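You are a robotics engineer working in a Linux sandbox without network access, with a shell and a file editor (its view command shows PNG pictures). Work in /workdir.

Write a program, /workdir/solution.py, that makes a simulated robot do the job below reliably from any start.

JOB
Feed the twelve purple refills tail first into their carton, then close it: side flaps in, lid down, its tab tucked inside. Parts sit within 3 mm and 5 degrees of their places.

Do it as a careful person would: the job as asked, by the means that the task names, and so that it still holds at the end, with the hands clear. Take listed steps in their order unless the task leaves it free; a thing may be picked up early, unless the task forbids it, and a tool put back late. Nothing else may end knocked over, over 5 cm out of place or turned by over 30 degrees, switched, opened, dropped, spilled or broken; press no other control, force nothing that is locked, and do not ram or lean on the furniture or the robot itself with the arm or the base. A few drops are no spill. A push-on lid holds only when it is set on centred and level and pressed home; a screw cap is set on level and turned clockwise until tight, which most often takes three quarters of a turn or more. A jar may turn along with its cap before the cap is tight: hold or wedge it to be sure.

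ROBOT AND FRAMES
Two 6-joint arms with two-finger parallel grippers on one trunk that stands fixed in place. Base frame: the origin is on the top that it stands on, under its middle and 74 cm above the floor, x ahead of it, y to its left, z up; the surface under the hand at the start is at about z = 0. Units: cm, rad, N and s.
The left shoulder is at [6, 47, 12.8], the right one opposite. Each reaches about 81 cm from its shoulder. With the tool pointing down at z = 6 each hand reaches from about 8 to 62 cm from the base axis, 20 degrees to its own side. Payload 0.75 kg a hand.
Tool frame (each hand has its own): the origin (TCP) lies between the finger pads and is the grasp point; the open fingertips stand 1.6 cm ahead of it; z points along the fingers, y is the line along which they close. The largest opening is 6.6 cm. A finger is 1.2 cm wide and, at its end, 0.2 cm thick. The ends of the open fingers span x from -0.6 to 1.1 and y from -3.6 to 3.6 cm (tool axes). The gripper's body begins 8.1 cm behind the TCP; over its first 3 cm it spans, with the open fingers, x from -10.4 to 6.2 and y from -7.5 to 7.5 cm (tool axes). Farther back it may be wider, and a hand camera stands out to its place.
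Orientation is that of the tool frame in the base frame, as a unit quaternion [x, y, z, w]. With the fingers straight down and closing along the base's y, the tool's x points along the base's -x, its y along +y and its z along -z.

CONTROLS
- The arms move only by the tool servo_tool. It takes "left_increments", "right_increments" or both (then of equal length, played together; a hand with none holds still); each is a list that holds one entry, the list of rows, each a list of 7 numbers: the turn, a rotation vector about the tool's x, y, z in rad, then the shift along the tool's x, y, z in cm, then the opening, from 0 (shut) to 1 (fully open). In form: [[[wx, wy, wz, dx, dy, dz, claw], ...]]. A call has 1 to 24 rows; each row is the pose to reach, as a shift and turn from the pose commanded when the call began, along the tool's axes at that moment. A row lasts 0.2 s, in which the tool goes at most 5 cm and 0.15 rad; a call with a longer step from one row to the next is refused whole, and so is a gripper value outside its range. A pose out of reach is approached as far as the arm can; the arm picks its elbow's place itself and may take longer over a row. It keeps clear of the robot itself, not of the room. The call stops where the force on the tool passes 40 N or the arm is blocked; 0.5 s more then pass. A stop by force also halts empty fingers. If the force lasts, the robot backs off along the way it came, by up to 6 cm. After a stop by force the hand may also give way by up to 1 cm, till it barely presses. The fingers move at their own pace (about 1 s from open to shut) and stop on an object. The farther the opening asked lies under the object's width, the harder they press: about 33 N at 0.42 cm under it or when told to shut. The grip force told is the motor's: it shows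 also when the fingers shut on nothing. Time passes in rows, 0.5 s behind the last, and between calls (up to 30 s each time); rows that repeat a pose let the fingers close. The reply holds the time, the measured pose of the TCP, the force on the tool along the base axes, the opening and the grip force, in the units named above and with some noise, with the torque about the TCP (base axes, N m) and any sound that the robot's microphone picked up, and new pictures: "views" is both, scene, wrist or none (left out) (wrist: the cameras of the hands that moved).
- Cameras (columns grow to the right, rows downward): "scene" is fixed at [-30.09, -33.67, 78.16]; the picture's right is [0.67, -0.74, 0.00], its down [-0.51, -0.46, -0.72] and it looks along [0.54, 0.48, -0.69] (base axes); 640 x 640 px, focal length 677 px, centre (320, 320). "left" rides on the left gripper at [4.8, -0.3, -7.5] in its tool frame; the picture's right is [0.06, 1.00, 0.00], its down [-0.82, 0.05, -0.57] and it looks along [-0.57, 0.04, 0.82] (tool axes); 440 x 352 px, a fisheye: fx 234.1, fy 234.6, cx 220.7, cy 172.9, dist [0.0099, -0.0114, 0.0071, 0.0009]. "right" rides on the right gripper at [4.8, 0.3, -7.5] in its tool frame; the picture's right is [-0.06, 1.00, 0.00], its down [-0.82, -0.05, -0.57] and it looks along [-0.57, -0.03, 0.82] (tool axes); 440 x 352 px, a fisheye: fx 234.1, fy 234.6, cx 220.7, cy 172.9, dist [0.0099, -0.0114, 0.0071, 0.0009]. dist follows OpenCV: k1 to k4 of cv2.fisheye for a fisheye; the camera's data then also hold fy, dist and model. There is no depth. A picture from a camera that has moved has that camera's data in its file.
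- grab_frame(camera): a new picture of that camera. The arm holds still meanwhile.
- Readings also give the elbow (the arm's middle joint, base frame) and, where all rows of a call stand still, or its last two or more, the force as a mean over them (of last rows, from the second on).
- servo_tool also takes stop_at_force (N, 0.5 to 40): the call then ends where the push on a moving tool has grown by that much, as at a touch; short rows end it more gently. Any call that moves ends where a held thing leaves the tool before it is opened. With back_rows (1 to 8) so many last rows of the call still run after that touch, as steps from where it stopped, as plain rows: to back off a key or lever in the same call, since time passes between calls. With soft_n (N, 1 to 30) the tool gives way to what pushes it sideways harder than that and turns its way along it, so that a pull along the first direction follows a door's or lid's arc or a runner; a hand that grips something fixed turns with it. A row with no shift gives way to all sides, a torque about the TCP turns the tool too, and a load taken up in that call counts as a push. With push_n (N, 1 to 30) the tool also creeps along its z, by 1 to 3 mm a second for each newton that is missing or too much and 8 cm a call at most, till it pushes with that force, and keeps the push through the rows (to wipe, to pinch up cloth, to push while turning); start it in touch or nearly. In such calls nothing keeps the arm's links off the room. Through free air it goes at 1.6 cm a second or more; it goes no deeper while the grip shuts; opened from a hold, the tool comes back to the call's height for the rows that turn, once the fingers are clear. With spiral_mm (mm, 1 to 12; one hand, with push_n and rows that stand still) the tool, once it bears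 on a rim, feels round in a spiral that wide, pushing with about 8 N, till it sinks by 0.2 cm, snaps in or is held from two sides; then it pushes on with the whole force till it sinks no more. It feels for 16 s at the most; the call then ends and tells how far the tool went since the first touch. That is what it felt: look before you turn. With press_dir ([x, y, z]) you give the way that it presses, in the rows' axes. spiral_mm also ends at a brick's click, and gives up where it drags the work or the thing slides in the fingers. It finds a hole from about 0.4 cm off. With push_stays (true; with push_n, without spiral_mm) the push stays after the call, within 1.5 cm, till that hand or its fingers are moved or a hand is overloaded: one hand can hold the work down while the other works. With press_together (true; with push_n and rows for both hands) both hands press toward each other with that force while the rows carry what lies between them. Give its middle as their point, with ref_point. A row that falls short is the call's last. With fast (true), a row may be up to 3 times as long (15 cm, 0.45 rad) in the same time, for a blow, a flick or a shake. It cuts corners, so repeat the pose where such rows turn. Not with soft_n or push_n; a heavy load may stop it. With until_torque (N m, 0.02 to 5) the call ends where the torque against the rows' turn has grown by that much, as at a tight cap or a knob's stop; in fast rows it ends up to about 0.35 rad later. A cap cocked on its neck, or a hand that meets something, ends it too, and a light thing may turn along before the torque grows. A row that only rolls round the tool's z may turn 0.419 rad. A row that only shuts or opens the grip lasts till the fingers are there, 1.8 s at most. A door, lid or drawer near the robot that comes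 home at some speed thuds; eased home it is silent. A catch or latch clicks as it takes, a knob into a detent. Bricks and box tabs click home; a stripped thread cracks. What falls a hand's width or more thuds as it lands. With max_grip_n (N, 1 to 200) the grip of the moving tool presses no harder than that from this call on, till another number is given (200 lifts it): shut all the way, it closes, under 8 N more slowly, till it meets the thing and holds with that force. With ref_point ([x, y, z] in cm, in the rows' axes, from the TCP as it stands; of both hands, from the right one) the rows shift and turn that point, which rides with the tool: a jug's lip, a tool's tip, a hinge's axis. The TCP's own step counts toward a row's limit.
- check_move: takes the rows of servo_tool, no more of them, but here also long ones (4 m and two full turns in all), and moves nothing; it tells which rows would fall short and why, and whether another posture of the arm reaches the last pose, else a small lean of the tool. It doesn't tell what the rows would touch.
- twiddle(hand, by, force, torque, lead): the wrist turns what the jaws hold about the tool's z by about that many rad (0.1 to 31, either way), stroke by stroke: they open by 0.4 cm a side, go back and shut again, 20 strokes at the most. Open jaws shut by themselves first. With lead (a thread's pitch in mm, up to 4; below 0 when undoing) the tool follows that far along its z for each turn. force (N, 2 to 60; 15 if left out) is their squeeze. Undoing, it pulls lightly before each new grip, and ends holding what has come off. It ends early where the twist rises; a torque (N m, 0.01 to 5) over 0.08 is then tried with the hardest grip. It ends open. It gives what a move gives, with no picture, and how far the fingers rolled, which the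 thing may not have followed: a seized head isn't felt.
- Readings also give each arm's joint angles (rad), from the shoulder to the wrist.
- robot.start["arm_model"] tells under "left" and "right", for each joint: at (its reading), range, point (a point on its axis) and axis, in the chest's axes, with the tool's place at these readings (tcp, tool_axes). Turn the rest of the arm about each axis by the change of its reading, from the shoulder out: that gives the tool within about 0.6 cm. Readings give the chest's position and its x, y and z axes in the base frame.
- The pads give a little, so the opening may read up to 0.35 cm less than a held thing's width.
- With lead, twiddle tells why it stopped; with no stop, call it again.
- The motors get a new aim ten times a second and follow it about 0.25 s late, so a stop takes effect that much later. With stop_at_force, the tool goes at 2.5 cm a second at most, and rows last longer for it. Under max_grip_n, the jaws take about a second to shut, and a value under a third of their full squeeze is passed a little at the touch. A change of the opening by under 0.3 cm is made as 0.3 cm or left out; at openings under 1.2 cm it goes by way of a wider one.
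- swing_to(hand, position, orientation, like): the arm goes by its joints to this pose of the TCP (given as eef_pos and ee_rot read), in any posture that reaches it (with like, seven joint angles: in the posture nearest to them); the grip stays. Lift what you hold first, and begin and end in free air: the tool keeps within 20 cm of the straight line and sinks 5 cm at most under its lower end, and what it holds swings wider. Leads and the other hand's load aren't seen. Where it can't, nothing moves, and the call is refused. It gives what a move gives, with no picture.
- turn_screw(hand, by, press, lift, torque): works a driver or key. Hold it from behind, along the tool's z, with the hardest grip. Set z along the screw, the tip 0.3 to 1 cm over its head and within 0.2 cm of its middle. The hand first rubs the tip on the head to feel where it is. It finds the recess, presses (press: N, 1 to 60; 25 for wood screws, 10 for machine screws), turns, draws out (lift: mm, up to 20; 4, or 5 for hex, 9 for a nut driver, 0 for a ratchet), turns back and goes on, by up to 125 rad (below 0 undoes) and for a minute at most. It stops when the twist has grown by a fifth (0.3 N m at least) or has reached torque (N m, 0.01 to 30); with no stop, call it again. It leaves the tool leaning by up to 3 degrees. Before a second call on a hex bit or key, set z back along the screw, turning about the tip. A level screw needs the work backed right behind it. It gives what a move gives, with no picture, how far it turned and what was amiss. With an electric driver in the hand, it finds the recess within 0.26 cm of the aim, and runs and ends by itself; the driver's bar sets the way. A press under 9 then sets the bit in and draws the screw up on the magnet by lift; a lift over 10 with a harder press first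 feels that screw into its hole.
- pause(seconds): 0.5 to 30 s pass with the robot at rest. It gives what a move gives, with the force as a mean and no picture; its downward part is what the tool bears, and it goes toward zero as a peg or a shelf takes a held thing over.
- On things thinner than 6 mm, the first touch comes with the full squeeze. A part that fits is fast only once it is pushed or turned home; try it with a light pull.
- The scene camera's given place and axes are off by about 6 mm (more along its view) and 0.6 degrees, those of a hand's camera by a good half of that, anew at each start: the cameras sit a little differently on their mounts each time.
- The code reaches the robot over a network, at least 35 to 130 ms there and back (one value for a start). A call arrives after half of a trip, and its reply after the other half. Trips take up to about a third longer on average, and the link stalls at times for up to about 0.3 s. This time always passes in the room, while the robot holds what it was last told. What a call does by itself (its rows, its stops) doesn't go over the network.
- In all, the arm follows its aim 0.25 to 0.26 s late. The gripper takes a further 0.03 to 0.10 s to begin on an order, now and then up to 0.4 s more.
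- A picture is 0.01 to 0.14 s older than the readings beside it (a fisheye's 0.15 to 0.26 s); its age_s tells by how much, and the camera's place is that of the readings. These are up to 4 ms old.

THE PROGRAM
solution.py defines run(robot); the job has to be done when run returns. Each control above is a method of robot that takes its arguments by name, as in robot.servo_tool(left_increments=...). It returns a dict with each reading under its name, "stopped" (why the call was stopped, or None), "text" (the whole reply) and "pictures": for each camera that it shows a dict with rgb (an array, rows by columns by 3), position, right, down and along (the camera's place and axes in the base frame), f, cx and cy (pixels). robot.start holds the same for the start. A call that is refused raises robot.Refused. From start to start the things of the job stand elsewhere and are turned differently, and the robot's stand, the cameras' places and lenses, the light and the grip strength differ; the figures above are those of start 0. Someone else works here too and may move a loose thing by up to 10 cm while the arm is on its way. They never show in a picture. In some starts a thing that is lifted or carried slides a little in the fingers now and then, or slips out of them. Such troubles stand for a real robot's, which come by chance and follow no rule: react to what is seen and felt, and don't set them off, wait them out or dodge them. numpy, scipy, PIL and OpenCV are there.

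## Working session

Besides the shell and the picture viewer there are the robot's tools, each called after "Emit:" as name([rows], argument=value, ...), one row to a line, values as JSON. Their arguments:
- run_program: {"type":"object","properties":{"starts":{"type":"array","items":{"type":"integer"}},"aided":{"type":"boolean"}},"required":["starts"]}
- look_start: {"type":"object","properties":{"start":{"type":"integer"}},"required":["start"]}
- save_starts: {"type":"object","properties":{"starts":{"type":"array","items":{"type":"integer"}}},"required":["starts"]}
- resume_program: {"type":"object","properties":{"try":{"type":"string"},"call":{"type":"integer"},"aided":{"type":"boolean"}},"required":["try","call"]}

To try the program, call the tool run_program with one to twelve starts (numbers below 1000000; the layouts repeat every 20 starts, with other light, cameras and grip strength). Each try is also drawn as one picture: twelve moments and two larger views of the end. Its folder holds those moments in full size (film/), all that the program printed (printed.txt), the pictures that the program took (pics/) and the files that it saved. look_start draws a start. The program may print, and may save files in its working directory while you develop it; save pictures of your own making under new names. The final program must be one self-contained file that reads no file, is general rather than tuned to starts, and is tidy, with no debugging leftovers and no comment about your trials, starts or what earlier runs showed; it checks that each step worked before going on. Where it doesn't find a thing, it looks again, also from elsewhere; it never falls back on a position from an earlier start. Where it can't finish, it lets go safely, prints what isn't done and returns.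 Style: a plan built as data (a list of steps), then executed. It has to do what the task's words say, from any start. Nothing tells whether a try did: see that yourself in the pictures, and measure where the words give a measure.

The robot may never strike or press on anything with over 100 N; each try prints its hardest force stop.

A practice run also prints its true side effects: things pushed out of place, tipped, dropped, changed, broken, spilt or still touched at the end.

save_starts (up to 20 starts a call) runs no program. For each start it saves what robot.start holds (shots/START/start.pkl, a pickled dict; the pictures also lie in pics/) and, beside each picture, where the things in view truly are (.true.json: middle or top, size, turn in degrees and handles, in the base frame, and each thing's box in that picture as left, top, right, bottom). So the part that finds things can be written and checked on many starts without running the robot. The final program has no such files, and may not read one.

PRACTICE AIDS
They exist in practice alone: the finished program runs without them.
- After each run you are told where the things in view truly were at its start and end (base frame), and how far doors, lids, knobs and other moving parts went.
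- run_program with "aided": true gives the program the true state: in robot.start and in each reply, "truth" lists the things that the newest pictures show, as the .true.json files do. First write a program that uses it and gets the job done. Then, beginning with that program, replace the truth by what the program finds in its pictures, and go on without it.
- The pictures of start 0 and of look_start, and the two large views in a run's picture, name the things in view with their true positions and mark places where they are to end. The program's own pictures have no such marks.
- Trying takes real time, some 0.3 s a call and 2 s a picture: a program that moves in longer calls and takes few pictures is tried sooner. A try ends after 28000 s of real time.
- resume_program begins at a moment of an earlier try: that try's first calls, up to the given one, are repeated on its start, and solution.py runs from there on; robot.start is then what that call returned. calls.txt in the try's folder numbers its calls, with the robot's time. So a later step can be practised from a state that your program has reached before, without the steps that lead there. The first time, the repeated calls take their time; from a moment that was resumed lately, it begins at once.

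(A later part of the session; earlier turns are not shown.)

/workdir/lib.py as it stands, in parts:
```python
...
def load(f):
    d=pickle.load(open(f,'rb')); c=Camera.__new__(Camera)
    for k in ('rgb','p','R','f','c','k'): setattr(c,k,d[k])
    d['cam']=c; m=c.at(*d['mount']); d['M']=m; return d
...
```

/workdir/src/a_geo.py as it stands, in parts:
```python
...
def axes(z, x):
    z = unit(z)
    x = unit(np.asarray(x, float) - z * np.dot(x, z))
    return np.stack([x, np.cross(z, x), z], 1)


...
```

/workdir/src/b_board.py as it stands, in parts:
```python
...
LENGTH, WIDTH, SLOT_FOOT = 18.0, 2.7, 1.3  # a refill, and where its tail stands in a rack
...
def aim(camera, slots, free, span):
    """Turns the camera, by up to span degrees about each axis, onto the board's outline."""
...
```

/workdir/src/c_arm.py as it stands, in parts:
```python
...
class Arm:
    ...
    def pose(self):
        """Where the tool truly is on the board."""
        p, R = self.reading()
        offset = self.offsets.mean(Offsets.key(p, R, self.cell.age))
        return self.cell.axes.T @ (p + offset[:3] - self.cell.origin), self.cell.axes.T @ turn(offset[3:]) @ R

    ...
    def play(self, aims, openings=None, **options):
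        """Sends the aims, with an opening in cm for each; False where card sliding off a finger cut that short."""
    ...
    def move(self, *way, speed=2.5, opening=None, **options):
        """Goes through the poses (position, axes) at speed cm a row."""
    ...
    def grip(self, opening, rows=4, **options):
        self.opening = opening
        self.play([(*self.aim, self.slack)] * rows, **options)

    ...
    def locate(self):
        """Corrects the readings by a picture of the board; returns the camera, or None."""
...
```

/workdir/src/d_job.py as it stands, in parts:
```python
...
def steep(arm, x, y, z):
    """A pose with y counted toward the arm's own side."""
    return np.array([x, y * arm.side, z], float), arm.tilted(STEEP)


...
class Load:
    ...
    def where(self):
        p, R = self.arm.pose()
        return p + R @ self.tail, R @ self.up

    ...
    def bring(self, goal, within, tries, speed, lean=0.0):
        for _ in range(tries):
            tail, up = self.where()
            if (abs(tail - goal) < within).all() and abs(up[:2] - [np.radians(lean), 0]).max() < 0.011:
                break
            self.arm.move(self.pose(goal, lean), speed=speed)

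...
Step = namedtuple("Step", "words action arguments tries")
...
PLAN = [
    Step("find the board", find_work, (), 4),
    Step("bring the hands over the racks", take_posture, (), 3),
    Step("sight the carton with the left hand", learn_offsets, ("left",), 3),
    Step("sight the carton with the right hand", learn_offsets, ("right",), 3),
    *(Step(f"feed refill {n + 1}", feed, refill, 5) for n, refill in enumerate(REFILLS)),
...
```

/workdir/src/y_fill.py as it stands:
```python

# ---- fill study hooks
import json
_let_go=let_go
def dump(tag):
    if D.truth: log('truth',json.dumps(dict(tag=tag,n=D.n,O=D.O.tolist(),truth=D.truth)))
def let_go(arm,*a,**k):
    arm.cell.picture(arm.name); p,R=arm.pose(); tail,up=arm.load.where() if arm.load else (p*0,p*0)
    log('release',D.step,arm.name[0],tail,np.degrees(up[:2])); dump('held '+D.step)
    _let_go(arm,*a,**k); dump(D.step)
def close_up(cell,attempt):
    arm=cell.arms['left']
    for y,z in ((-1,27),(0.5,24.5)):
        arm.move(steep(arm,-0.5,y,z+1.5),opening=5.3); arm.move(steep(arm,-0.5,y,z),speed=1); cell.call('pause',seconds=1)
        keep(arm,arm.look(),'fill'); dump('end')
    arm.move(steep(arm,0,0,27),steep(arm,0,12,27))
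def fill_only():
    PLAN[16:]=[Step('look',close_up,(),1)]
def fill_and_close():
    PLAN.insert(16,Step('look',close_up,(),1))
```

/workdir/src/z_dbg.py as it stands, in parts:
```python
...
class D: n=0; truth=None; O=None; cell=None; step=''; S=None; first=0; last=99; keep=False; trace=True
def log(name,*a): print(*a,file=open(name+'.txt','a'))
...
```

```bash
cd /workdir; cat fs.py; echo ----; cat sw.py; echo ----; cat st.sh; echo ---; cat src/y_ob.py; echo; ls runs | tail -20; cat src/s_state.py
```

```text
import sys,json,numpy as np
def pack(j):
    O=np.array(j['O']); T=j['truth']; c=None; top=None
    for t in T:
        if t['name'].endswith('refill carton'): c=np.array(t['centre'])-O
        if t['name'].endswith('lid'): top=np.array(t['pivot'])-O-[2.1,0,0]
    R=[(*(np.array(t['centre'])-O),t['tilt'],(t['yaw']+360)%360-180) for t in T if t['name']=='purple ink refill' and abs(t['centre'][1]-O[1])<4]
    return c,top,sorted(R,key=lambda r:(r[1]>0,-r[0]))
def fmt(j):
    c,top,R=pack(j); f=lambda r:'%.1f,%.1f|%s%+d%s'%(r[0],abs(r[1]),'' if r[3]==90 else '%d'%r[3],r[4],'^%.1f'%(r[2]-10.5) if r[2]>10.7 else '')
    return ('c%.1f,%.1f'%tuple(c[:2]) if c is not None else '')+(' t%.1f,%.1f'%tuple(top[:2]) if top is not None else '')+' L '+' '.join(f(r) for r in R if r[1]<0)+' R '+' '.join(f(r) for r in R if r[1]>=0)
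if __name__=='__main__':
    mode=sys.argv[1]
    for d in sys.argv[2:]:
        J=[json.loads(l) for l in open(d+'/truth.txt')]; print(d[5:])
        if mode=='end': print(' ',fmt([j for j in J if j['tag']=='end'][-1]))
        else:
            rel={' '.join(l.split()[:3]):l.split(' ',3)[3].strip() for l in (open(d+'/release.txt') if __import__('os').path.exists(d+'/release.txt') else [])}
            for j in J:
                if j['tag'].startswith('held'):
                    if mode=='held': print('   held',rel.get(j['tag'][5:]),[('%.1f,%.1f,%.1f|%d%+d'%r) for r in pack(j)[2] if r[2]>11])
                else: print(' ',j['tag'].replace('feed refill ',''),fmt(j))
----
import json,sys,numpy as np,cv2
from scipy.spatial.transform import Rotation as Ro
np.set_printoptions(precision=2,suppress=True,linewidth=200)
L=[json.loads(l) for l in open(sys.argv[1]+'/sweep.txt')]; J=np.array(L[0]['J']); L=L[1:]
j=np.array([l['j'] for l in L])[:,[0,1,3,4,5,6]]; q=np.array([l['q'] for l in L])
j=(j-j[1])*1e3; q=(q-q[1])*1e3
p=np.array([l['p'] for l in L]); R=Ro.from_quat([l['r'] for l in L]); w=(R*R[1].inv()).as_rotvec()
m=np.c_[p-p[1],w]; c=q@J.T*1e-3
ext=lambda m:np.c_[m[:,0]-17*m[:,4],m[:,1]+17*m[:,3]]
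A=np.c_[q*1.6,ext(c)*80]; B=np.c_[j*1.6,ext(m)*80]
im=np.full((8*130,1300,3),255,np.uint8)
for k in range(8):
    y=lambda v:int(k*130+65-v); cv2.line(im,(0,y(0)),(1400,y(0)),(200,200,200))
    for i in range(len(L)-1):
        cv2.line(im,(i*5,y(A[i,k])),(i*5+5,y(A[i+1,k])),(255,0,0)); cv2.line(im,(i*5,y(B[i,k])),(i*5+5,y(B[i+1,k])),(0,0,255),2)
cv2.imwrite('v/a.png',im)
----
#!/bin/sh
# st.sh run stepnumber -> src/s_state.py ; prints the call number
f=$(ls /workdir/runs/$1/state_$2_*.txt); echo $f
sed 's/^STATE [0-9]* /D.S=/' $f > /workdir/src/s_state.py
---

# ---- closure study hooks
D.trace=False
def packline():
    T=[(*(np.array(t['centre'])-D.O),t['tilt']) for t in D.truth if t['name']=='purple ink refill']
    S=sorted([r for r in T if abs(r[1])<4],key=lambda r:r[0])
    return ''.join('U' if r[3]==90 else 'f' if r[3]>90 else '\\' if r[3]==89 else 'b' for r in S)
def ob(arm,tag,cams=None):
    T={}
    for c in cams or (arm.name,):
        arm.cell.picture(c)
        for t in D.truth: T[t['name'],tuple(t['centre'])]=t
    D.truth=list(T.values()); dump(tag)
    log('ob',D.n,tag,tips(arm),'|',parts(),packline(),'f',np.array(arm.cell.state[arm.name+'_wrist_force']).round(0))
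def edge(arm,x,y,h,opening=0.0,roll=0,tilt=70): return fingertip(arm,arm.tilted(tilt,roll),x,y,h,opening)
HAND=[((-5.5,-10,15),(5.5,-2.7,21)),((-7.5,-30,14),(7.5,-7.5,27))]
def withdraw(arm): pass
def resumed(): return pickle.loads(zlib.decompress(base64.b85decode(D.S)))['number'] if D.S else 0
_ob=ob
def ob(arm,tag,cams=None):
    o=arm.cell.arms['right' if arm.side>0 else 'left']; _ob(arm,tag+' o%s'%o.pose()[0],cams)
def rows():
    T=[(*(np.array(t['centre'])-D.O),t['tilt']) for t in D.truth if t['name']=='purple ink refill']
    S=sorted([r for r in T if abs(r[1])<4],key=lambda r:(r[1]>0,-r[0]))
    ch=lambda t:'U' if t==90 else 'f' if t>90 else str(90-t)
    return ''.join(ch(r[3]) for r in S if r[1]<=0)+' '+''.join(ch(r[3]) for r in S if r[1]>0)
def peek(cell,tag,cam='left',wait=1.0):
    if wait: cell.call('pause',seconds=wait)
    cell.picture(cam); dump(tag); return rows()

059_start1626
059_start3013
060_start1021
061_start1021
062_start1021
063_start1021
064_start1384
065_start1384
066_start1384
067_start1021
067_start1384
068_start1021
069_start1021
070_start1021
071_start1021
072_start1021
072_start1384
072_start3013
073_start1021
074_start1021
D.S=b'c%0Q(c|28J+cp(xq9oElRHS686k6*f2}KkQl<{yB=ZIr0k})|^97!aVGB(hpL3@>{fhQ3%508wA2C7GRk8}3cQ)zg=-}lG&tv{^2*SYp}-Rs_K-Fsd9_@ZA)a<Q8aQ<lMJLw0mzj$DnWxj5K6P?-!-s+*Iumx6^2&4sMs<mO0suyS#+@?tV3S-6mGXjE6ai<=Fd8O3CbV<VXieyS}862;W#3Sw$;TQftL#!Oj#ZhhV$CWW6d&X(@wOdffJ$4-qIdYJPoFN0fyX<%TWH_U46Kl)sBrgf;6SVF*RE{|4an9?v${>9^Nz=by^>t_a^l_%MiNf}R>Fd{~oI4Y&j8_c9k57pYBZ)fl(cen?HiWzRV;yQ>CkK^}%_?_#Qtru|Q+#Sds><n=`kEI&K))X@>Jv`Z{O9xrx$<Af)kl^IgCX+u-GJ$LkZsT9Zt7&L8925Hr^OL!||Jc?h%$)B-<5Ph~&?5a$?YQ_hEOhDhY0A4Bfd7jH(~_>&VQbDk5_ovU1NaA=J|R@|3R9m&wehfM!#G-YV`%Ykq7*7FVzt-7kmxy2*!<!NPA=$>=s8d9Wg56K#<@Du=&sCNOj#X-<8<H(KlVj1^XnM;ItItU!7*@O`INbS<oh}X$H2ica9{c4$KaD6gKvznuQ)P;*UFyE)E97La2x(&QLxioq>Lx8@!NIGO=ap!Fvhd?kTuzbsn5q+*e*`4?3KpnNVcPMuBcW{WF}=hgU{8$mZiwe80SQ@C3Chcj}?6kaej`t+6-e~<L<IvAbBG+YGBTbQE}nIJK0CacLS|_wS&_INx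)0`{iAu4hQSU8W5GK)_^Kc0Vnt=ma13^R9?q(DK6Y5{_&S;Z!h5(j`jlpg;2>t6k@7&5@&3o%WgMq=yWuRb*l(xnS1ka)e?HeX&2p>pAXed8I#3Y9{lo8^xSVMY)G=pG?4}fsm>4JNemYQv-KL}O$G;8k$8qEAxj|je7sDiHO~FcD65Pk?&R<;(_lsQCX}Yrl_RE?_JiMU<gSw2e=jKBW&PE-cie)u%X%5bNE!@!L&AL+O;N7I*2#vGPYDg3_hp~#;_tW{l^<riB{uY_@xC?Awb^Ve1{f6HZGcK;5;howBQs0)=Vf=rI8&ykm0-HBG*RE+V$8O9Rc>0EgFDW;Dz3grS_`*VMvWA$%vO1aZhk^iEym|Y~TgNdCgXhQ1hk7{6X1uE-YnhHYA=Zr$gU4Fw-{t?nnB|}U-@AmDZu6_M%YG?}>YRdBgeP}Uk(1mBbQ;ak;<ulRxykJt6oz{+>Ur*a<EGI8rw;_27f1)h4CfE_yEVoi2km?0`(x??Fgydq@9gsH#;ObsPQM7albo0Br>_kCbxGV`_OF85j~0)2GF-zB_*X%u71tQ<3e3R1?935NdEJApIiHg`F)9h<FMlGRTh@kINEq>;8R0;2bM1`oov*Nz`2Efby03tdOr2Eyl1$78>v}e|i1UpIW{%WuE1SJz#5tZ5ry}QdJ7b*Q54)o~iAO%f9e8ytR1(N={J!UWd-!S2WU2$zo>eqw*|8g|T#>ED+^|GKzFnoO@a?Dh+k||-ABd~fo1dMd1+<Ue&k@xyzID6>!+Y>O4o?W5BhAW|X)sb=-Kgx^OOg6{(AN*k-HP%SfkOp-Vs!p0Y)NKfm|oT##12~aS78UAw@)}OcNs|V49gr*?!?3tM2|=4G-HlVdlx6a?EzlPPb!oxOa@V0omZkl&I8Zdw47NI?pStJz?XcZW-Rbhap7r=PWE=AEc^L)n_cv@oH*5QixVfED}Ih=zpWE{IU6aS%)x8^i09+rCHrbB54o-n1TW-Awm}FMymO?$_<+c#2RC3on*e7s@YC$<T*>sY_8*`AWOho{CUSFe?Y&2j6631}e_x2plf2pp*fl1)4Wt(tNM5|N73AiwP7p0@!qO>mw^w}Lf<5&{2~*D1U}=Ip8p&IiU~%tgB9#^u*u1BG4~i`+fXfvgQ*hiIEUjxv<Y(cCmmaMZ=GZn+2c`v}Cug-AL4)DZ80xfkpxPm?kz;rgb5WXe`xw@QNlwf*e%%ud1fGbi-;%Du%#tSDUm3X%Bxl&(<Ns8FEwwV47ui(-vTC30Wv)uZl8c9xR3r$UUSMD?#HzEkz@IG`hmEMFzHI@Ckrd6L>j~I>^~%1!oF;5r%1lG<)<{sDwP)o%Y7I6;;zUBFZ3y7|o31esSAhww5)PF-QUPAjY!lB;K8uw!On&CLhtLs%i&>wPKG|BZab+mU@>L?%IkFjN_W-iCoxx_FM9j&_b&U;6hcT!o+}#ifu5g`SbMr<uR;#*2qXmS3D`J*Gl5Uk4b&;>Oq;(~DOMhQ-@8VfZO~qtgWM(z4Bf?${taIKN<wAcv=PgRI-lE;)O*+h3DR8l2N~lJP3Pjd-C%$;A3}@=U+8LP;0p~I#e6N*!K+daq9Ww)3p&X7|BXF9gF+ChQeaP?Zd#;7DuBQpMoUMU{BH4=N`+U)D=U461t6~trN8kqBZ_fWbYy<BV-ziI7nt}F4S{1zZ2tc`+MQPEy{Scvh73U*xLLRc3(<$<#h1&`y>prbQNqJ6H!ZS+I96Y{!T$kWmgyVMB@^y48t|dvXIC=iGfyx779z=YEF2P6OB&iRgCYdXd#x7~!q;TSv-AWt9FTkq}X5F#rnoy=@mO101E}9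)FFma32DLB>YdG~bkJ2YqOVL$)dt)n=HHP=?p+Yts~*4{IMqS~l()2SQVVyocPHK*$eW`?5XX1{)^o`Z<sBXCR4JW5FFu!QrBZ%1G4NJGIokw{N91~QEcHk2(08`UNF2wX({z|h$eInv9(u4^hutw^*WFy8vYlhODHU4pLy$Dz%QUUlk_bntOh8Y)wHK+J=PkI*If2pmth{Kcqs%72nVQ@!;MPFZHchs?Jf4qlq@zMz0zgqS%hT#~)r@V*C>jfvB#TQYzIW88V&H1kj%j_Zqv7VCTG1EnVgpX<D=k3zSq_P#w|3~%Yt=egSiqnfCPhm2ZGNBIa`_p>4Et?tgyZD_p;KUX9QY<e1(crzJ>?@KV>Ch7(YaNRJRkHFn8{L(gIvJ@#aaL*B|Lpex7@O69EV9aQIgf77shU0eL@4iiO(I)9^gf~R4P9;sm=Rw3r=!)Zf1n#27l|}0{75^lKMK_+5XkSQ#pH0ohtHNdBq~=hMc5_uU!8I&MI?EgSTh>>4-*}IF3#MCVZcas?aGd`&-tr~#K2W4zc2{6)KUjG9?X$#&GFZ7>zIMUO{m4W0#nPh}EJyhWTs+Sz%X#y6!xtulo>mz&=s0l4RXQsKX55^2;!%?_oQUfZd<4#G*2G{B!zCo;)|$QpcExCZ^uT=P(}dCZ%5hzSPZ7t_xt^Z&qUn&VDb~xh=MO<*9z=YEF2P6O7{XLN-)-~QDI||w5AowuqL>-Kcl{+q-6%Tl)}c_?k>bCxGu{GS7H_&2De)4fuV_7UQu`kmO*`fF{(UR@$xFf60&Zq*xOFxSE%!M+BqbFJeOH>NKcB6Pnj5B<X5FfUy~;tAuBSf2q=SN<wc+i*VI#|?73;QMMTX1Y`sY)Rz-SBFyry71B-Qg-HCDP7uDX_bXu*?z;HRONp(+CHKRJmJY_9sx-K^8nkn;1IH%SkVLiGc6!~D5C@YEKO{@mLw&^LODh(_)(%$A<^vS~^gn~fa8bYode2YU+Vq_uO;bk?e)n6X^|#e8IF_s@;(r!R_YJ+Joy?vTwF?4~{%J<+9`X)em4y#)?)Og0I*Spd`)BK%N#2)qy9LYIl*7+VVY|C*(xIQ|!A7X8G`qHn|cahz>ZgBEd)cZ{`&eQq$<z)kCNd|VZ=O|LKsH_fZzh@H|rB8%9#fVGfqi9}XIwx?~9MQoY~j+v#n{ttXCuu?WrT%6j4Rav+j&J}I^t&jZ~{>p-ufP~_Du*)fbC~JQw-j@Oa%{Y@Y>0P+HYXtcbN*+t4EI?zt@P(WQA((%2;mNxvj$!|HaTM>dSKpy;%_$}L=MG^ck4B$XL3X|r<T#0%s>Dgu(Lb@Hj-K8ZmS`QoRE1Y)<QNA7{DeJfxQW0ozZ}U#@R$>Eqx`~or8ZW_w?-+$gL1rg6a3WBr%$I960iT>iq2{>`g@aM7?x$W_7NQJ0Wl^wRNI}cfZB?g4Z|(1K*L0;E5z3im`RZL37WNn<4>($S?+8Fe|4EQlqm-Tfj7tXw!dn{ofqZY|E>w8q>h?TO4=XWPJE;M*S7O}J2`q!*v((tPD-``<@Rs9rl5SR%bv>VaJ~J5<Xab-L7du?(+%qL{=jSYtE4GOJim;Y(bMJEOLSr(Ots-8`)2IX{$?Q=me-8X@f@^_OvRX;{iYqu&tjKj$wM<uO)zb%%W@gCW=t^gjdbCn|0iCPQuP~;xp~Cu1=Is|w&|<KY}prWVAzyjTD8a>^P3QTnOe{Ua^F5W=fLfU?Y^xb`tC#xIIbtN;%=`$Sa{MSB6M#B(9M`6R^nIz%KfvP_jlW3{d4jrIK+&4OsK&2u65w%`@t8U9rf775lidR4(@F@6l=BH8H-&w<z@*>him7xcV<#_?B*{0ohk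;^Ks<bHiDt4FkedHw>buTLusUr^IK8V9r14FNc`?NhQ<Bt!eg=dm6M&q5<kjFh7s35AvskwI6}Tmyb82PQA<Xi`$DSiB9h2y|gI5A~U}3BD#s7L%4XT`%-Mrf53vwFs6x+5}g00+b$dA>(+n`$8<>Ueuc=sNtFClcq;1G*_p;9eiTiQn#LHWq7Ko9ua7!w}k_Qd)~;eG2^I<@;uN@Ml?v4^?o?hDhZ!NQ}(e#d47f#jnnF6H}I0@Lbimn{M-fr-s+w>&9(Z1whsAU%!Hnf-?zlb&u>ekT1QT)rRE6Fj;ca=$C^KDkZ>8fAo^^NHU9Q_7wwD!aZ%?X(P@blqmO62}eJIMlXzhC<8W{zz}xHSnC7t%I9xCA1KQi?khrP)70@qnsfoBKQbg(w&UiEd|z)nh^hZ#-fW*_Vi#MvoHX~f8>>IQS%?wCHM%Ott@O<U%HS~bWSqgY2kHbYfjt1v#b;m@e#TNUonm=t9rIi{1qh4Tyb}b-kN13Vje_%gsu(FHv`9Y+l%H=wdMZgbnkD}ru~|h4D}SvLT}{GghhAvYsGqy;IU<w#1-5<5b`wQozeOMNe)wej$Ca;x;W0~sLmv9+b}qx<3zciyEc5CyR_q4NfmUidac*{*B<1~zevM&C=3yN1kTY#hKrV94HL|#DSdgI1~cz(YP>oWiL~UDB0To_kLq^ed<0JI@j&>8*^5beVmBx&itfYDLX4Y+k!MHa+lT8Cd<3q=B*`eeYAvZ!S>*C|AytwTJ`W;3LU$PFtH5y;!djno9{rI`m$~{eW<dK2j0y61M{84q2Z}{$QcI0cgbMGIa#w%YGEizesrVC`uRCNhQ4ztDIL<LD{fT?#At;f3zxeZRO?b^l^sq`y2~3~+EU@ln0D5~y@)Gv|bCi$3<w=*yaw|GQalf$Z@_`I!?c%$>b2tV%4CeISJiZ<t!*vNh0;fGYQ`Kvy6zM>_Z~(7F5js~i>xvk)X*9kJT$kYU#&J2_VYQd4wMZr4`9GT`2tJU;=h2JDN9YoK1g@5QFif~<$)BV!G@aXe$So1_JeeRfHA@bPmfwA2J$^aLSl8p?_`w$%i>kVGA9;_;jIJze)y^2jxxfEpTq?OA-h1r1ekP>`OODu0z4W3K&h0Q)tX|-QtVBEcpSk&s@)5W^dHZ3-s9o^ZuB?g$m;(w@@-cDT5e&JOe)?d{&=}Pv_y}BV=0YovRq`ZBqf}F2$>&I6$*jz5-%@CV$0v#F5_|;iQ9ZNKbfXR_^5eGU>x#J^l;ZOs;v;mI;(Sp!uF5P$a>JXsf8a5bNuIOSE8}5)>n1LL)59oL$*+*7fs8uqDCdNts?ZL5sm#Nf?MNwg`<zVi>fgA+3EF1vT<LMJ<MlDm)dgYbR8V+B?_+xe<7AXRcGsb-f)K~SL+z;WuEzQ^e)Yd$+ZHUu=npyx+j<N%qL%JPNwU$-y+T{j%9DYM(tEEV3F}>f*};FKj@oiL523){uvG`CJb?TsA)jgY?&+)C(WP5H$-S29C?lJH^4wJ=NbK$=Q~MLIk;0}*eVTV6B0Q#>o5FtpT)3=m'
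```

```bash
cd /workdir; python3 fs.py held runs/072_start1021 runs/072_start3013 | cut -c1-230; python3 fs.py end runs/072_start1384; cat ft.py; head -c 1500 runs/072_start1021/creep.txt
```

```text
072_start1021
   held l [ 1.46 -1.15  4.33] [1.48 0.05] ['1.7,-1.2,13.3|89+2']
  1  t-0.1,-0.1 L 1.6,1.3|91-180 R 
   held r [1.17 1.19 4.42] [ 1.5  -0.17] ['1.3,1.3,13.3|88-8']
  2  t-0.1,0.1 L 1.9,1.2|88+0 R 1.6,1.2|87-5
   held r [0.82 1.26 3.74] [ 1.67 -0.48] ['1.1,1.2,12.7|88-18']
  3  t-0.1,0.1 L 1.7,1.2|+5 R 1.2,1.2|+177 0.8,1.3|+177
   held l [ 0.54 -1.24  3.81] [1.42 0.62] ['0.8,-1.2,12.8|88+18']
  4  t-0.1,-0.1 L 1.8,1.3|88+0 1.0,1.3|87+4 R 1.6,1.1|88-1 1.2,1.2|88+0
   held l [ 0.18 -1.16  3.4 ] [1.55 0.34] ['0.4,-1.2,12.4|88+14']
  5  t-0.1,-0.1 L 1.9,1.3|89-1 1.0,1.3|88+1 0.6,1.3|88+0 R 1.7,1.1|88-1 1.2,1.2|88+1
   held r [-0.1   1.2   3.02] [ 1.59 -0.19] ['0.2,1.2,12.0|88-2']
  6  t-0.0,0.1 L 1.9,1.2|89-1 1.1,1.2|88+1 0.6,1.2|88-1 R 1.7,1.3|88-1 1.2,1.3|88+2 0.4,1.2|87+0
   held r [-0.55  1.24  3.18] [ 1.53 -0.52] ['-0.3,1.1,12.2|88-21']
  7  t-0.0,0.1 L 1.9,1.2|89-1 1.1,1.2|88+1 0.6,1.2|88-1 R 1.7,1.3|88-1 1.2,1.3|88+2 0.4,1.2|87+0 -0.1,1.2|87+0
   held l [-0.79 -1.21  3.19] [1.83 0.34] ['-0.5,-1.2,12.2|88+8']
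  8  t-0.0,0.0 L 1.9,1.2|89+0 1.1,1.2|88+2 0.7,1.2|88+0 -0.3,1.3|87+1 R 1.7,1.2|88+0 1.2,1.3|88+3 0.4,1.2|87+1 -0.1,1.2|87+1
   held l [-1.22 -1.13  3.01] [1.78 0.07] ['-0.9,-1.1,12.0|88-2']
  9  t-0.0,0.0 L 2.0,1.3|89-1 1.2,1.3|88+2 0.7,1.3|88-1 -0.2,1.3|88+4 -0.7,1.0|87+4 R 1.8,1.1|88+0 1.2,1.2|88+3 0.4,1.1|88+0 -0.1,1.2|88+6
   held r [-1.45  1.22  3.06] [ 1.78 -0.39] ['-1.2,1.1,12.0|88-14']
  10  t-0.0,0.1 L 2.0,1.2|89-1 1.2,1.2|88+1 0.7,1.2|88-2 -0.1,1.2|87+4 -0.6,0.9|87+3 R 1.8,1.2|88-1 1.3,1.3|88+3 0.5,1.2|88-1 0.0,1.3|88+5 -1.0,1.2|87-1
   held r [-1.78  1.17  3.55] [1.6  0.18] ['-1.6,1.1,12.5|88+15']
  11  t-0.1,0.1 L 1.9,1.2|89-1 1.1,1.2|88+2 0.6,1.2|88-2 -0.2,1.1|87+5 -0.7,1.0|87-1 R 1.7,1.3|88-1 1.1,1.3|88+3 0.4,1.2|87-2 -0.1,1.3|87+5 -1.0,1.2|87+0 -1.4,1.1|87+0
   held l [-2.08 -1.17  3.46] [1.73 0.12] ['-1.9,-1.1,12.5|88-5']
  12  t-0.1,0.0 L 1.9,1.2|89-1 1.1,1.2|88+1 0.5,1.2|88-3 -0.2,1.2|87+3 -0.7,1.0|87-8 -1.6,1.1|87+0 R 1.7,1.2|88+0 1.1,1.3|88+3 0.4,1.2|88-3 -0.2,1.3|88+6 -0.8,1.3|87-3 -1.4,1.2|87+6
  end  t-0.1,0.0 L 1.9,1.2|89-1 1.1,1.2|88+1 0.5,1.2|88-3 -0.2,1.2|87+3 -0.7,1.0|87-8 -1.6,1.1|87+0 R 1.7,1.2|88+0 1.1,1.3|88+3 0.4,1.2|88-3 -0.2,1.3|88+6 -0.8,1.3|87-3 -1.4,1.2|87+6
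  end  t-0.1,0.0 L 1.9,1.2|89-1 1.1,1.2|88+1 0.5,1.2|88-3 -0.2,1.2|87+3 -0.7,1.0|87-8 -1.6,1.1|87+0 R 1.7,1.2|88+0 1.1,1.3|88+3 0.4,1.2|88-3 -0.2,1.3|88+6 -0.8,1.3|87-3 -1.4,1.2|87+6
072_start3013
   held l [ 1.46 -1.17  4.19] [1.54 0.05] ['1.7,-1.2,13.1|89-8']
  1  t-0.1,-0.1 L 1.8,1.3|88+0 R 
   held r [1.2  1.28 4.43] [ 1.5  -0.36] ['1.4,1.3,13.4|88-2']
  2  t-0.0,0.1 L 1.9,1.1|88+0 R 1.6,1.3|87+0
   held r [0.78 1.15 3.73] [ 1.55 -0.12] ['1.0,1.3,12.6|88-13']
  3  t-0.0,0.1 L 1.9,1.1|88+0 R 1.6,1.3|87+0 1.2,1.3|87+0
   held l [ 0.54 -1.22  3.77] [1.96 0.12] ['0.8,-1.2,12.7|88+8']
  4  t-0.0,0.0 L 1.9,1.2|88+0 1.0,1.2|87+3 R 1.6,1.3|87+0 1.2,1.2|87+1
   held l [ 0.16 -1.21  3.28] [1.75 0.16] ['0.5,-1.2,12.2|88+13']
  5  t-0.0,0.0 L 1.9,1.2|88+0 1.0,1.3|87+4 0.6,1.3|87+3 R 1.6,1.2|87+1 1.2,1.2|87+2
   held r [-0.14  1.18  3.16] [ 1.66 -0.1 ] ['0.1,1.2,12.1|88+3']
  6  t-0.1,0.1 L 1.9,1.1|88+0 1.0,1.2|87+3 0.6,1.2|87+2 R 1.6,1.3|87+0 1.2,1.3|87+1 0.3,1.2|86-4
   held r [-0.51  1.23  3.02] [ 1.77 -0.22] ['-0.3,1.2,12.0|88-2']
  7  t-0.0,0.1 L 1.9,1.1|88+0 1.0,1.2|87+2 0.5,1.2|87+0 R 1.6,1.3|88+0 1.2,1.3|88+2 0.4,1.3|87-7 -0.1,1.2|87-1
   held l [-0.82 -1.26  3.36] [1.73 0.31] ['-0.5,-1.3,12.2|88+18']
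  8  t-0.0,-0.1 L 1.9,1.3|88-1 1.1,1.3|87+2 0.5,1.3|87-2 -0.3,1.3|87+0 R 1.7,1.2|88+0 1.2,1.1|88+3 0.5,1.1|87-8 0.0,1.1|87+1
   held l [-1.2  -1.25  3.33] [1.6  0.22] ['-1.0,-1.3,12.3|88+23']
  9  t-0.0,-0.1 L 1.9,1.3|88-1 1.1,1.3|87+2 0.5,1.3|87-2 -0.3,1.3|87+0 -0.8,1.3|88+0 R 1.7,1.2|88+0 1.2,1.1|88+3 0.5,1.1|87-8 0.0,1.1|87+1
072_start1384
import sys,json,numpy as np
from fs import pack
def tails(j):
    c,top,R=pack(j); f=lambda r:'%.2f'%(r[0]-9*np.sin(np.radians(90-r[3])))
    return 'L '+' '.join(f(r) for r in R if r[1]<0)+'  R '+' '.join(f(r) for r in R if r[1]>=0)
if __name__=='__main__':
    for d in sys.argv[2:]:
        J=[json.loads(l) for l in open(d+'/truth.txt')]
        for j in [j for j in J if j['tag'].startswith(sys.argv[1])]: print(d[5:],j['tag'],tails(j))
feed refill 1 0 [ 0.31  0.07 -0.11]
feed refill 1 1 [ 0.09 -0.04 -0.01]
feed refill 1 0 [ 0.34 -0.04 -0.01]
feed refill 1 1 [ 0.45 -0.24 -0.04]
feed refill 1 2 [ 0.39 -0.14 -0.08]
feed refill 1 3 [ 0.15 -0.12 -0.06]
feed refill 1 4 [-0.   -0.06  0.  ]
feed refill 1 5 [-0.01 -0.05  0.  ]
feed refill 2 0 [ 0.31  0.04 -0.04]
feed refill 2 1 [ 0.27  0.35 -0.1 ]
feed refill 2 2 [ 0.11  0.14 -0.04]
feed refill 2 3 [0.01 0.22 0.01]
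feed refill 2 4 [-0.03  0.15  0.03]
feed refill 2 5 [-0.09  0.01  0.03]
feed refill 2 0 [0.16 0.01 0.03]
feed refill 2 1 [ 0.19 -0.   -0.07]
feed refill 2 2 [ 0.02  0.01 -0.  ]
feed refill 3 0 [ 0.3   0.12 -0.06]
feed refill 3 1 [0.06 0.2  0.02]
feed refill 3 2 [ 0.13  0.16 -0.05]
feed refill 3 3 [-0.    0.19  0.02]
feed refill 3 4 [ 0.05  0.1  -0.02]
feed refill 3 5 [-0.08 -0.07  0.04]
feed refill 3 0 [ 0.17 -0.07  0.04]
feed refill 3 1 [ 0.16 -0.05 -0.04]
feed refill 3 2 [ 0.06 -0.07 -0.01]
feed refill 3 3 [-0.06 -0.02 -0.02]
feed refill 3 4 [-0.03 -0.06 -0.04]
feed refill 4 0 [ 0.47  0.12 -0.1 ]
feed refill 4 1 [ 0.6   0.11 -0.12]
feed refill 4 2 [ 0.45  0.07 -0.04]
feed refill 4 3 [0.24 0.03 0.01]
feed refill 4 4 [-0.   -0.05  0.05]
feed refill 4 0 [ 0.25 -0.05  0.05]
feed refill 4 1 [-0.   -0.06  0.09]
feed refill 4 2 [ 0.13 -0.13 -0.06]
feed refill 4 3 [ 0.07 -0.03 -0.05]
feed refill 4 4 [ 0.06 -0.02 -0.05]
feed refill 4 5 [-0.    0.04  0.07]
feed refill 5 0 [ 0.17  0.01 -0.02]
feed refill 5 1 [-0.05  0.01  0.01]
feed refill 5 0 [0.2  0.01 0.01]
feeTraceback (most recent call last):
  File "/workdir/fs.py", line 16, in <module>
    if mode=='end': print(' ',fmt([j for j in J if j['tag']=='end'][-1]))
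                                  ~~~~~~~~~~~~~~~~~~~~~~~~~~~~~~~~~^^^^
IndexError: list index out of range
```

```bash
cd /workdir; cat > src/e52.py <<'EOF'
GRASP=19.2
DEPTH=20.55-GRASP
def edge_to(load, axis, goal, within, back):
    arm=load.arm; way=0
    for i in range(24):
        tail,up=load.where(); gap=goal-tail[axis]
        log('creep',D.step,'xy'[axis],i,'%.2f'%gap,tail,np.degrees(up[:2]))
        if abs(gap)<within or (gap*way<0 and abs(gap)<back): break
        way=np.sign(gap)
        arm.play([(arm.aim[0]+arm.cell.axes[:,axis]*way*np.clip(0.55*abs(gap),0.04,0.15),arm.aim[1],arm.slack)]*2)
def lower(load, x, y, corner):
    arm = load.arm; height=corner-LENGTH+DEPTH; lean=1.5 if x>0.7 else 1.7
    mouth, low, out = load.where()[0][0], max(x - 0.45, -2.02), np.sign(y)
    side=SIDES[int(D.step.split()[-1])-1]
    middle = mouth + (low - mouth) * (0.5 if low < mouth else 0.3)
    arm.move(load.pose([mouth, 0.85 * out, 17]), load.pose([middle, 0.95 * out, 14],.3),
             load.pose([low, (side-.2) * out, 8],1), load.pose([low, (side-.2) * out, height + 0.9], lean), speed=0.8)
    arm.locate()
    load.bring([low, (side-.2) * out, height], [0.25, 0.2, 0.15], 3, 0.4, lean)
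    arm.locate()
    edge_to(load,1,(side-.05)*out,.05,.1)
    edge_to(load,0,max(x-.15,-2.05),.06,.2)
    edge_to(load,1,side*out,.04,.08)
    edge_to(load,0,x,.04,.15)
def _lg(arm, tight):
    arm.load = None
    arm.grip(0.8)
    p, R = arm.pose()
    arm.move((p + [0, 0, 2.0], R), speed=1)
    arm.move(steep(arm, 0, 0, 26))
    arm.locate()
    arm.move(steep(arm, 0, 12, 27))
_let_go=_lg
_lg2=let_go
def let_go(arm,tight):
    _lg2(arm,False)
    if any(t['name']=='purple ink refill' and t['tilt']>93 and abs(t['centre'][1]-D.O[1])<4 for t in D.truth): raise KeyboardInterrupt
_run2=run
def run(robot):
    try: _run2(robot)
    except KeyboardInterrupt: print('toppled forward at',D.step)
XS=[1.42,1.11,.72,.41,.02,-.29,-.68,-.99,-1.38,-1.68,-2.05,-2.05]
SIDES=[1.22]*10+[1.3,1.3]
PLAN[4:16]=[Step(f"feed refill {n + 1}", feed, (("left","right","right","left")[n%4], min(-0.2,.22-.17*n), XS[n], [21,20.2,19.8,19.8,19.8,20.3][n//2]), 1) for n in range(12)]
def put_back(arm): pass
fill_only()
EOF
./mk.sh a_geo.py b_board.py c_arm.py d_job.py z_dbg.py y_fill.py e52.py; python3 -c "import solution"
```

```text
(no output)
```

Emit:
run_program(starts=[1021,1384,3013], aided=true)

```text
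start 1021: the program ran to its end; ended at 635 s after 548 calls; force stops 0; side effects: none; picture: runs/075_start1021/film.png
truly, at the start (base frame, cm): purple ink refill middle [14.8, 14.0, 10.3], turned 180.0 degrees; purple ink refill middle [22.8, 14.0, 10.3], turned 180.0 degrees; purple ink refill middle [14.8, 18.5, 10.3], turned 180.0 degrees; purple ink refill middle [22.8, 18.5, 10.3], turned 180.0 degrees; purple ink refill middle [14.8, 23.0, 10.3], turned 180.0 degrees; purple ink refill middle [22.8, 23.0, 10.3], turned 180.0 degrees; purple ink refill middle [14.8, -13.0, 10.3], turned 180.0 degrees; purple ink refill middle [22.8, -13.0, 10.3], turned 180.0 degrees; purple ink refill middle [14.8, -17.5, 10.3], turned 180.0 degrees; purple ink refill middle [22.8, -17.5, 10.3], turned 180.0 degrees; purple ink refill middle [14.8, -22.0, 10.3], turned 180.0 degrees; purple ink refill middle [22.8, -22.0, 10.3], turned 180.0 degrees; purple ink carton tuck tab middle [23.4, 0.5, 24.1], turned to 12.0 degrees (shut 100.0, open 0.0); purple ink carton lid middle [22.0, 0.5, 21.7], turned to 122.0 degrees (shut 0.0, open 150.0); purple ink carton left flap middle [19.0, 3.6, 21.1], turned to 112.0 degrees (shut 0.0, open 140.0); purple ink carton right flap middle [19.0, -2.7, 21.0], turned to 118.0 degrees (shut 0.0, open 140.0)
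truly, at the end (base frame, cm): purple ink refill middle [17.8, -0.8, 10.5], turned 175.0 degrees; purple ink refill middle [17.2, -0.8, 10.5], turned 180.0 degrees; purple ink refill middle [19.1, -0.8, 10.5], turned 169.0 degrees; purple ink refill middle [18.5, -0.8, 10.5], turned -178.0 degrees; purple ink refill middle [20.6, -0.5, 10.5], turned 175.0 degrees; purple ink refill middle [19.8, -0.8, 10.5], turned -177.0 degrees; purple ink refill middle [17.9, 1.6, 10.5], turned 173.0 degrees; purple ink refill middle [17.3, 1.7, 10.5], turned -175.0 degrees; purple ink refill middle [19.1, 1.7, 10.5], turned 178.0 degrees; purple ink refill middle [18.6, 1.7, 10.5], turned -178.0 degrees; purple ink refill middle [20.3, 1.5, 10.5], turned 178.0 degrees; purple ink refill middle [19.8, 1.7, 10.5], turned -178.0 degrees; purple ink carton left flap middle [18.9, 3.7, 20.9], turned to 127.2 degrees (shut 0.0, open 140.0); purple ink carton tuck tab middle [23.5, 0.4, 24.1], turned to 11.9 degrees (shut 100.0, open 0.0); purple ink carton lid middle [22.0, 0.4, 21.6], turned to 123.6 degrees (shut 0.0, open 150.0); purple ink carton right flap middle [18.9, -2.7, 21.0], turned to 118.2 degrees (shut 0.0, open 140.0)
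truly, parts that move: purple ink carton tuck tab turns from 100 (shut) to 0 (open) degrees: 12 at the start, 11.9 to 12 on the way, 11.9 at the end; purple ink carton lid turns from 0 (shut) to 150 (open) degrees: 122 at the start, 122 to 128 on the way, 123.6 at the end; purple ink carton left flap turns from 0 (shut) to 140 (open) degrees: 112 at the start, 112 to 127.2 on the way, 127.2 at the end; purple ink carton right flap turns from 0 (shut) to 140 (open) degrees: 118 at the start, 118 to 118.2 on the way, 118.2 at the end
Done: twelve refills are in the carton, and it is closed.
lef 127.2 lid 123.6 rig 118.2 tuc 11.9 [ 2.  -0.1]

start 1384: the program ran to its end; ended at 130 s after 107 calls; force stops 0; side effects: none; picture: runs/075_start1384/film.png
truly, at the start (base frame, cm): purple ink refill middle [14.8, 14.0, 10.3], turned -180.0 degrees; purple ink refill middle [22.8, 14.0, 10.3], turned -180.0 degrees; purple ink refill middle [14.8, 18.5, 10.3], turned -180.0 degrees; purple ink refill middle [22.8, 18.5, 10.3], turned -180.0 degrees; purple ink refill middle [14.8, 23.0, 10.3], turned -180.0 degrees; purple ink refill middle [22.8, 23.0, 10.3], turned -180.0 degrees; purple ink refill middle [14.8, -13.0, 10.3], turned -180.0 degrees; purple ink refill middle [22.8, -13.0, 10.3], turned -180.0 degrees; purple ink refill middle [14.8, -17.5, 10.3], turned -180.0 degrees; purple ink refill middle [22.8, -17.5, 10.3], turned -180.0 degrees; purple ink refill middle [14.8, -22.0, 10.3], turned -180.0 degrees; purple ink refill middle [22.8, -22.0, 10.3], turned -180.0 degrees; purple ink carton tuck tab middle [23.4, 0.5, 24.1], turned to 12.0 degrees (shut 100.0, open 0.0); purple ink carton lid middle [22.0, 0.5, 21.7],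 turned to 122.0 degrees (shut 0.0, open 150.0); purple ink carton right flap middle [19.0, -2.7, 21.0], turned to 118.0 degrees (shut 0.0, open 140.0); purple ink carton left flap middle [18.9, 3.6, 21.1], turned to 112.0 degrees (shut 0.0, open 140.0)
truly, at the end (base frame, cm): purple ink refill middle [14.8, 14.0, 10.3], turned -180.0 degrees; purple ink refill middle [22.8, 14.0, 10.3], turned -180.0 degrees; purple ink refill middle [14.8, 18.5, 10.3], turned -180.0 degrees; purple ink refill middle [22.8, 18.5, 10.3], turned -180.0 degrees; purple ink refill middle [18.6, -0.3, 10.4], turned -4.0 degrees; purple ink refill middle [22.8, 23.0, 10.3], turned -180.0 degrees; purple ink refill middle [14.8, -13.0, 10.3], turned -180.0 degrees; purple ink refill middle [22.8, -13.0, 10.3], turned -180.0 degrees; purple ink refill middle [14.8, -17.5, 10.3], turned -180.0 degrees; purple ink refill middle [22.8, -17.5, 10.3], turned -180.0 degrees; purple ink refill middle [18.1, 1.5, 10.4], turned -1.0 degrees; purple ink refill middle [22.8, -22.0, 10.3], turned -180.0 degrees; purple ink carton right flap middle [18.9, -2.7, 21.0], turned to 118.0 degrees (shut 0.0, open 140.0); purple ink carton tuck tab middle [23.8, 0.5, 23.8], turned to 12.0 degrees (shut 100.0, open 0.0); purple ink carton lid middle [22.1, 0.5, 21.5], turned to 128.9 degrees (shut 0.0, open 150.0); purple ink carton left flap middle [18.9, 3.6, 21.1], turned to 112.0 degrees (shut 0.0, open 140.0)
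truly, parts that move: purple ink carton tuck tab turns from 100 (shut) to 0 (open) degrees: 12 at the start, 12 to 12 on the way, 12 at the end; purple ink carton lid turns from 0 (shut) to 150 (open) degrees: 122 at the start, 121.9 to 129.4 on the way, 128.9 at the end; purple ink carton right flap turns from 0 (shut) to 140 (open) degrees: 118 at the start, 118 to 118 on the way, 118 at the end; purple ink carton left flap turns from 0 (shut) to 140 (open) degrees: 112 at the start, 112 to 112 on the way, 112 at the end
toppled forward at feed refill 2

start 3013: the program ran to its end; ended at 675 s after 597 calls; force stops 0; side effects: none; picture: runs/075_start3013/film.png
truly, at the start (base frame, cm): purple ink refill middle [14.8, 9.0, 10.3], turned 180.0 degrees; purple ink refill middle [22.8, 9.0, 10.3], turned 180.0 degrees; purple ink refill middle [14.8, 13.5, 10.3], turned 180.0 degrees; purple ink refill middle [22.8, 13.5, 10.3], turned 180.0 degrees; purple ink refill middle [14.8, 18.0, 10.3], turned 180.0 degrees; purple ink refill middle [22.8, 18.0, 10.3], turned 180.0 degrees; purple ink refill middle [14.8, -18.0, 10.3], turned 180.0 degrees; purple ink refill middle [22.8, -18.0, 10.3], turned 180.0 degrees; purple ink refill middle [14.8, -22.5, 10.3], turned 180.0 degrees; purple ink refill middle [22.8, -22.5, 10.3], turned 180.0 degrees; purple ink refill middle [14.8, -27.0, 10.3], turned 180.0 degrees; purple ink refill middle [22.8, -27.0, 10.3], turned 180.0 degrees; purple ink carton tuck tab middle [23.4, -4.5, 24.1], turned to 12.0 degrees (shut 100.0, open 0.0); purple ink carton right flap middle [19.0, -7.7, 21.0], turned to 118.0 degrees (shut 0.0, open 140.0); purple ink carton lid middle [22.0, -4.5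, 21.7], turned to 122.0 degrees (shut 0.0, open 150.0); purple ink carton left flap middle [19.0, -1.4, 21.1], turned to 112.0 degrees (shut 0.0, open 140.0)
truly, at the end (base frame, cm): purple ink refill middle [18.1, -5.8, 10.5], turned 176.0 degrees; purple ink refill middle [17.4, -5.5, 10.5], turned -179.0 degrees; purple ink refill middle [19.4, -5.9, 10.5], turned 156.0 degrees; purple ink refill middle [18.6, -5.8, 10.5], turned 174.0 degrees; purple ink refill middle [20.8, -5.8, 10.5], turned 120.0 degrees; purple ink refill middle [20.1, -5.8, 10.5], turned -178.0 degrees; purple ink refill middle [18.1, -3.3, 10.5], turned -180.0 degrees; purple ink refill middle [17.7, -3.3, 10.5], turned -177.0 degrees; purple ink refill middle [19.4, -3.3, 10.5], turned -178.0 degrees; purple ink refill middle [18.9, -3.5, 10.5], turned -160.0 degrees; purple ink refill middle [20.7, -3.3, 10.5], turned 180.0 degrees; purple ink refill middle [20.1, -3.3, 10.5], turned -163.0 degrees; purple ink carton left flap middle [19.0, -1.3, 21.0], turned to 123.2 degrees (shut 0.0, open 140.0); purple ink carton tuck tab middle [23.6, -4.6, 24.1], turned to 11.9 degrees (shut 100.0, open 0.0); purple ink carton lid middle [22.2, -4.6, 21.6], turned to 124.0 degrees (shut 0.0, open 150.0); purple ink carton right flap middle [19.0, -7.7, 21.0], turned to 118.4 degrees (shut 0.0, open 140.0)
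truly, parts that move: purple ink carton tuck tab turns from 100 (shut) to 0 (open) degrees: 12 at the start, 11.9 to 12 on the way, 11.9 at the end; purple ink carton right flap turns from 0 (shut) to 140 (open) degrees: 118 at the start, 118 to 118.4 on the way, 118.4 at the end; purple ink carton lid turns from 0 (shut) to 150 (open) degrees: 122 at the start, 121.8 to 130 on the way, 124 at the end; purple ink carton left flap turns from 0 (shut) to 140 (open) degrees: 112 at the start, 112 to 123.2 on the way, 123.2 at the end
Done: twelve refills are in the carton, and it is closed.
lef 123.2 lid 124 rig 118.4 tuc 11.9 [ 2.1 -0.1]
```

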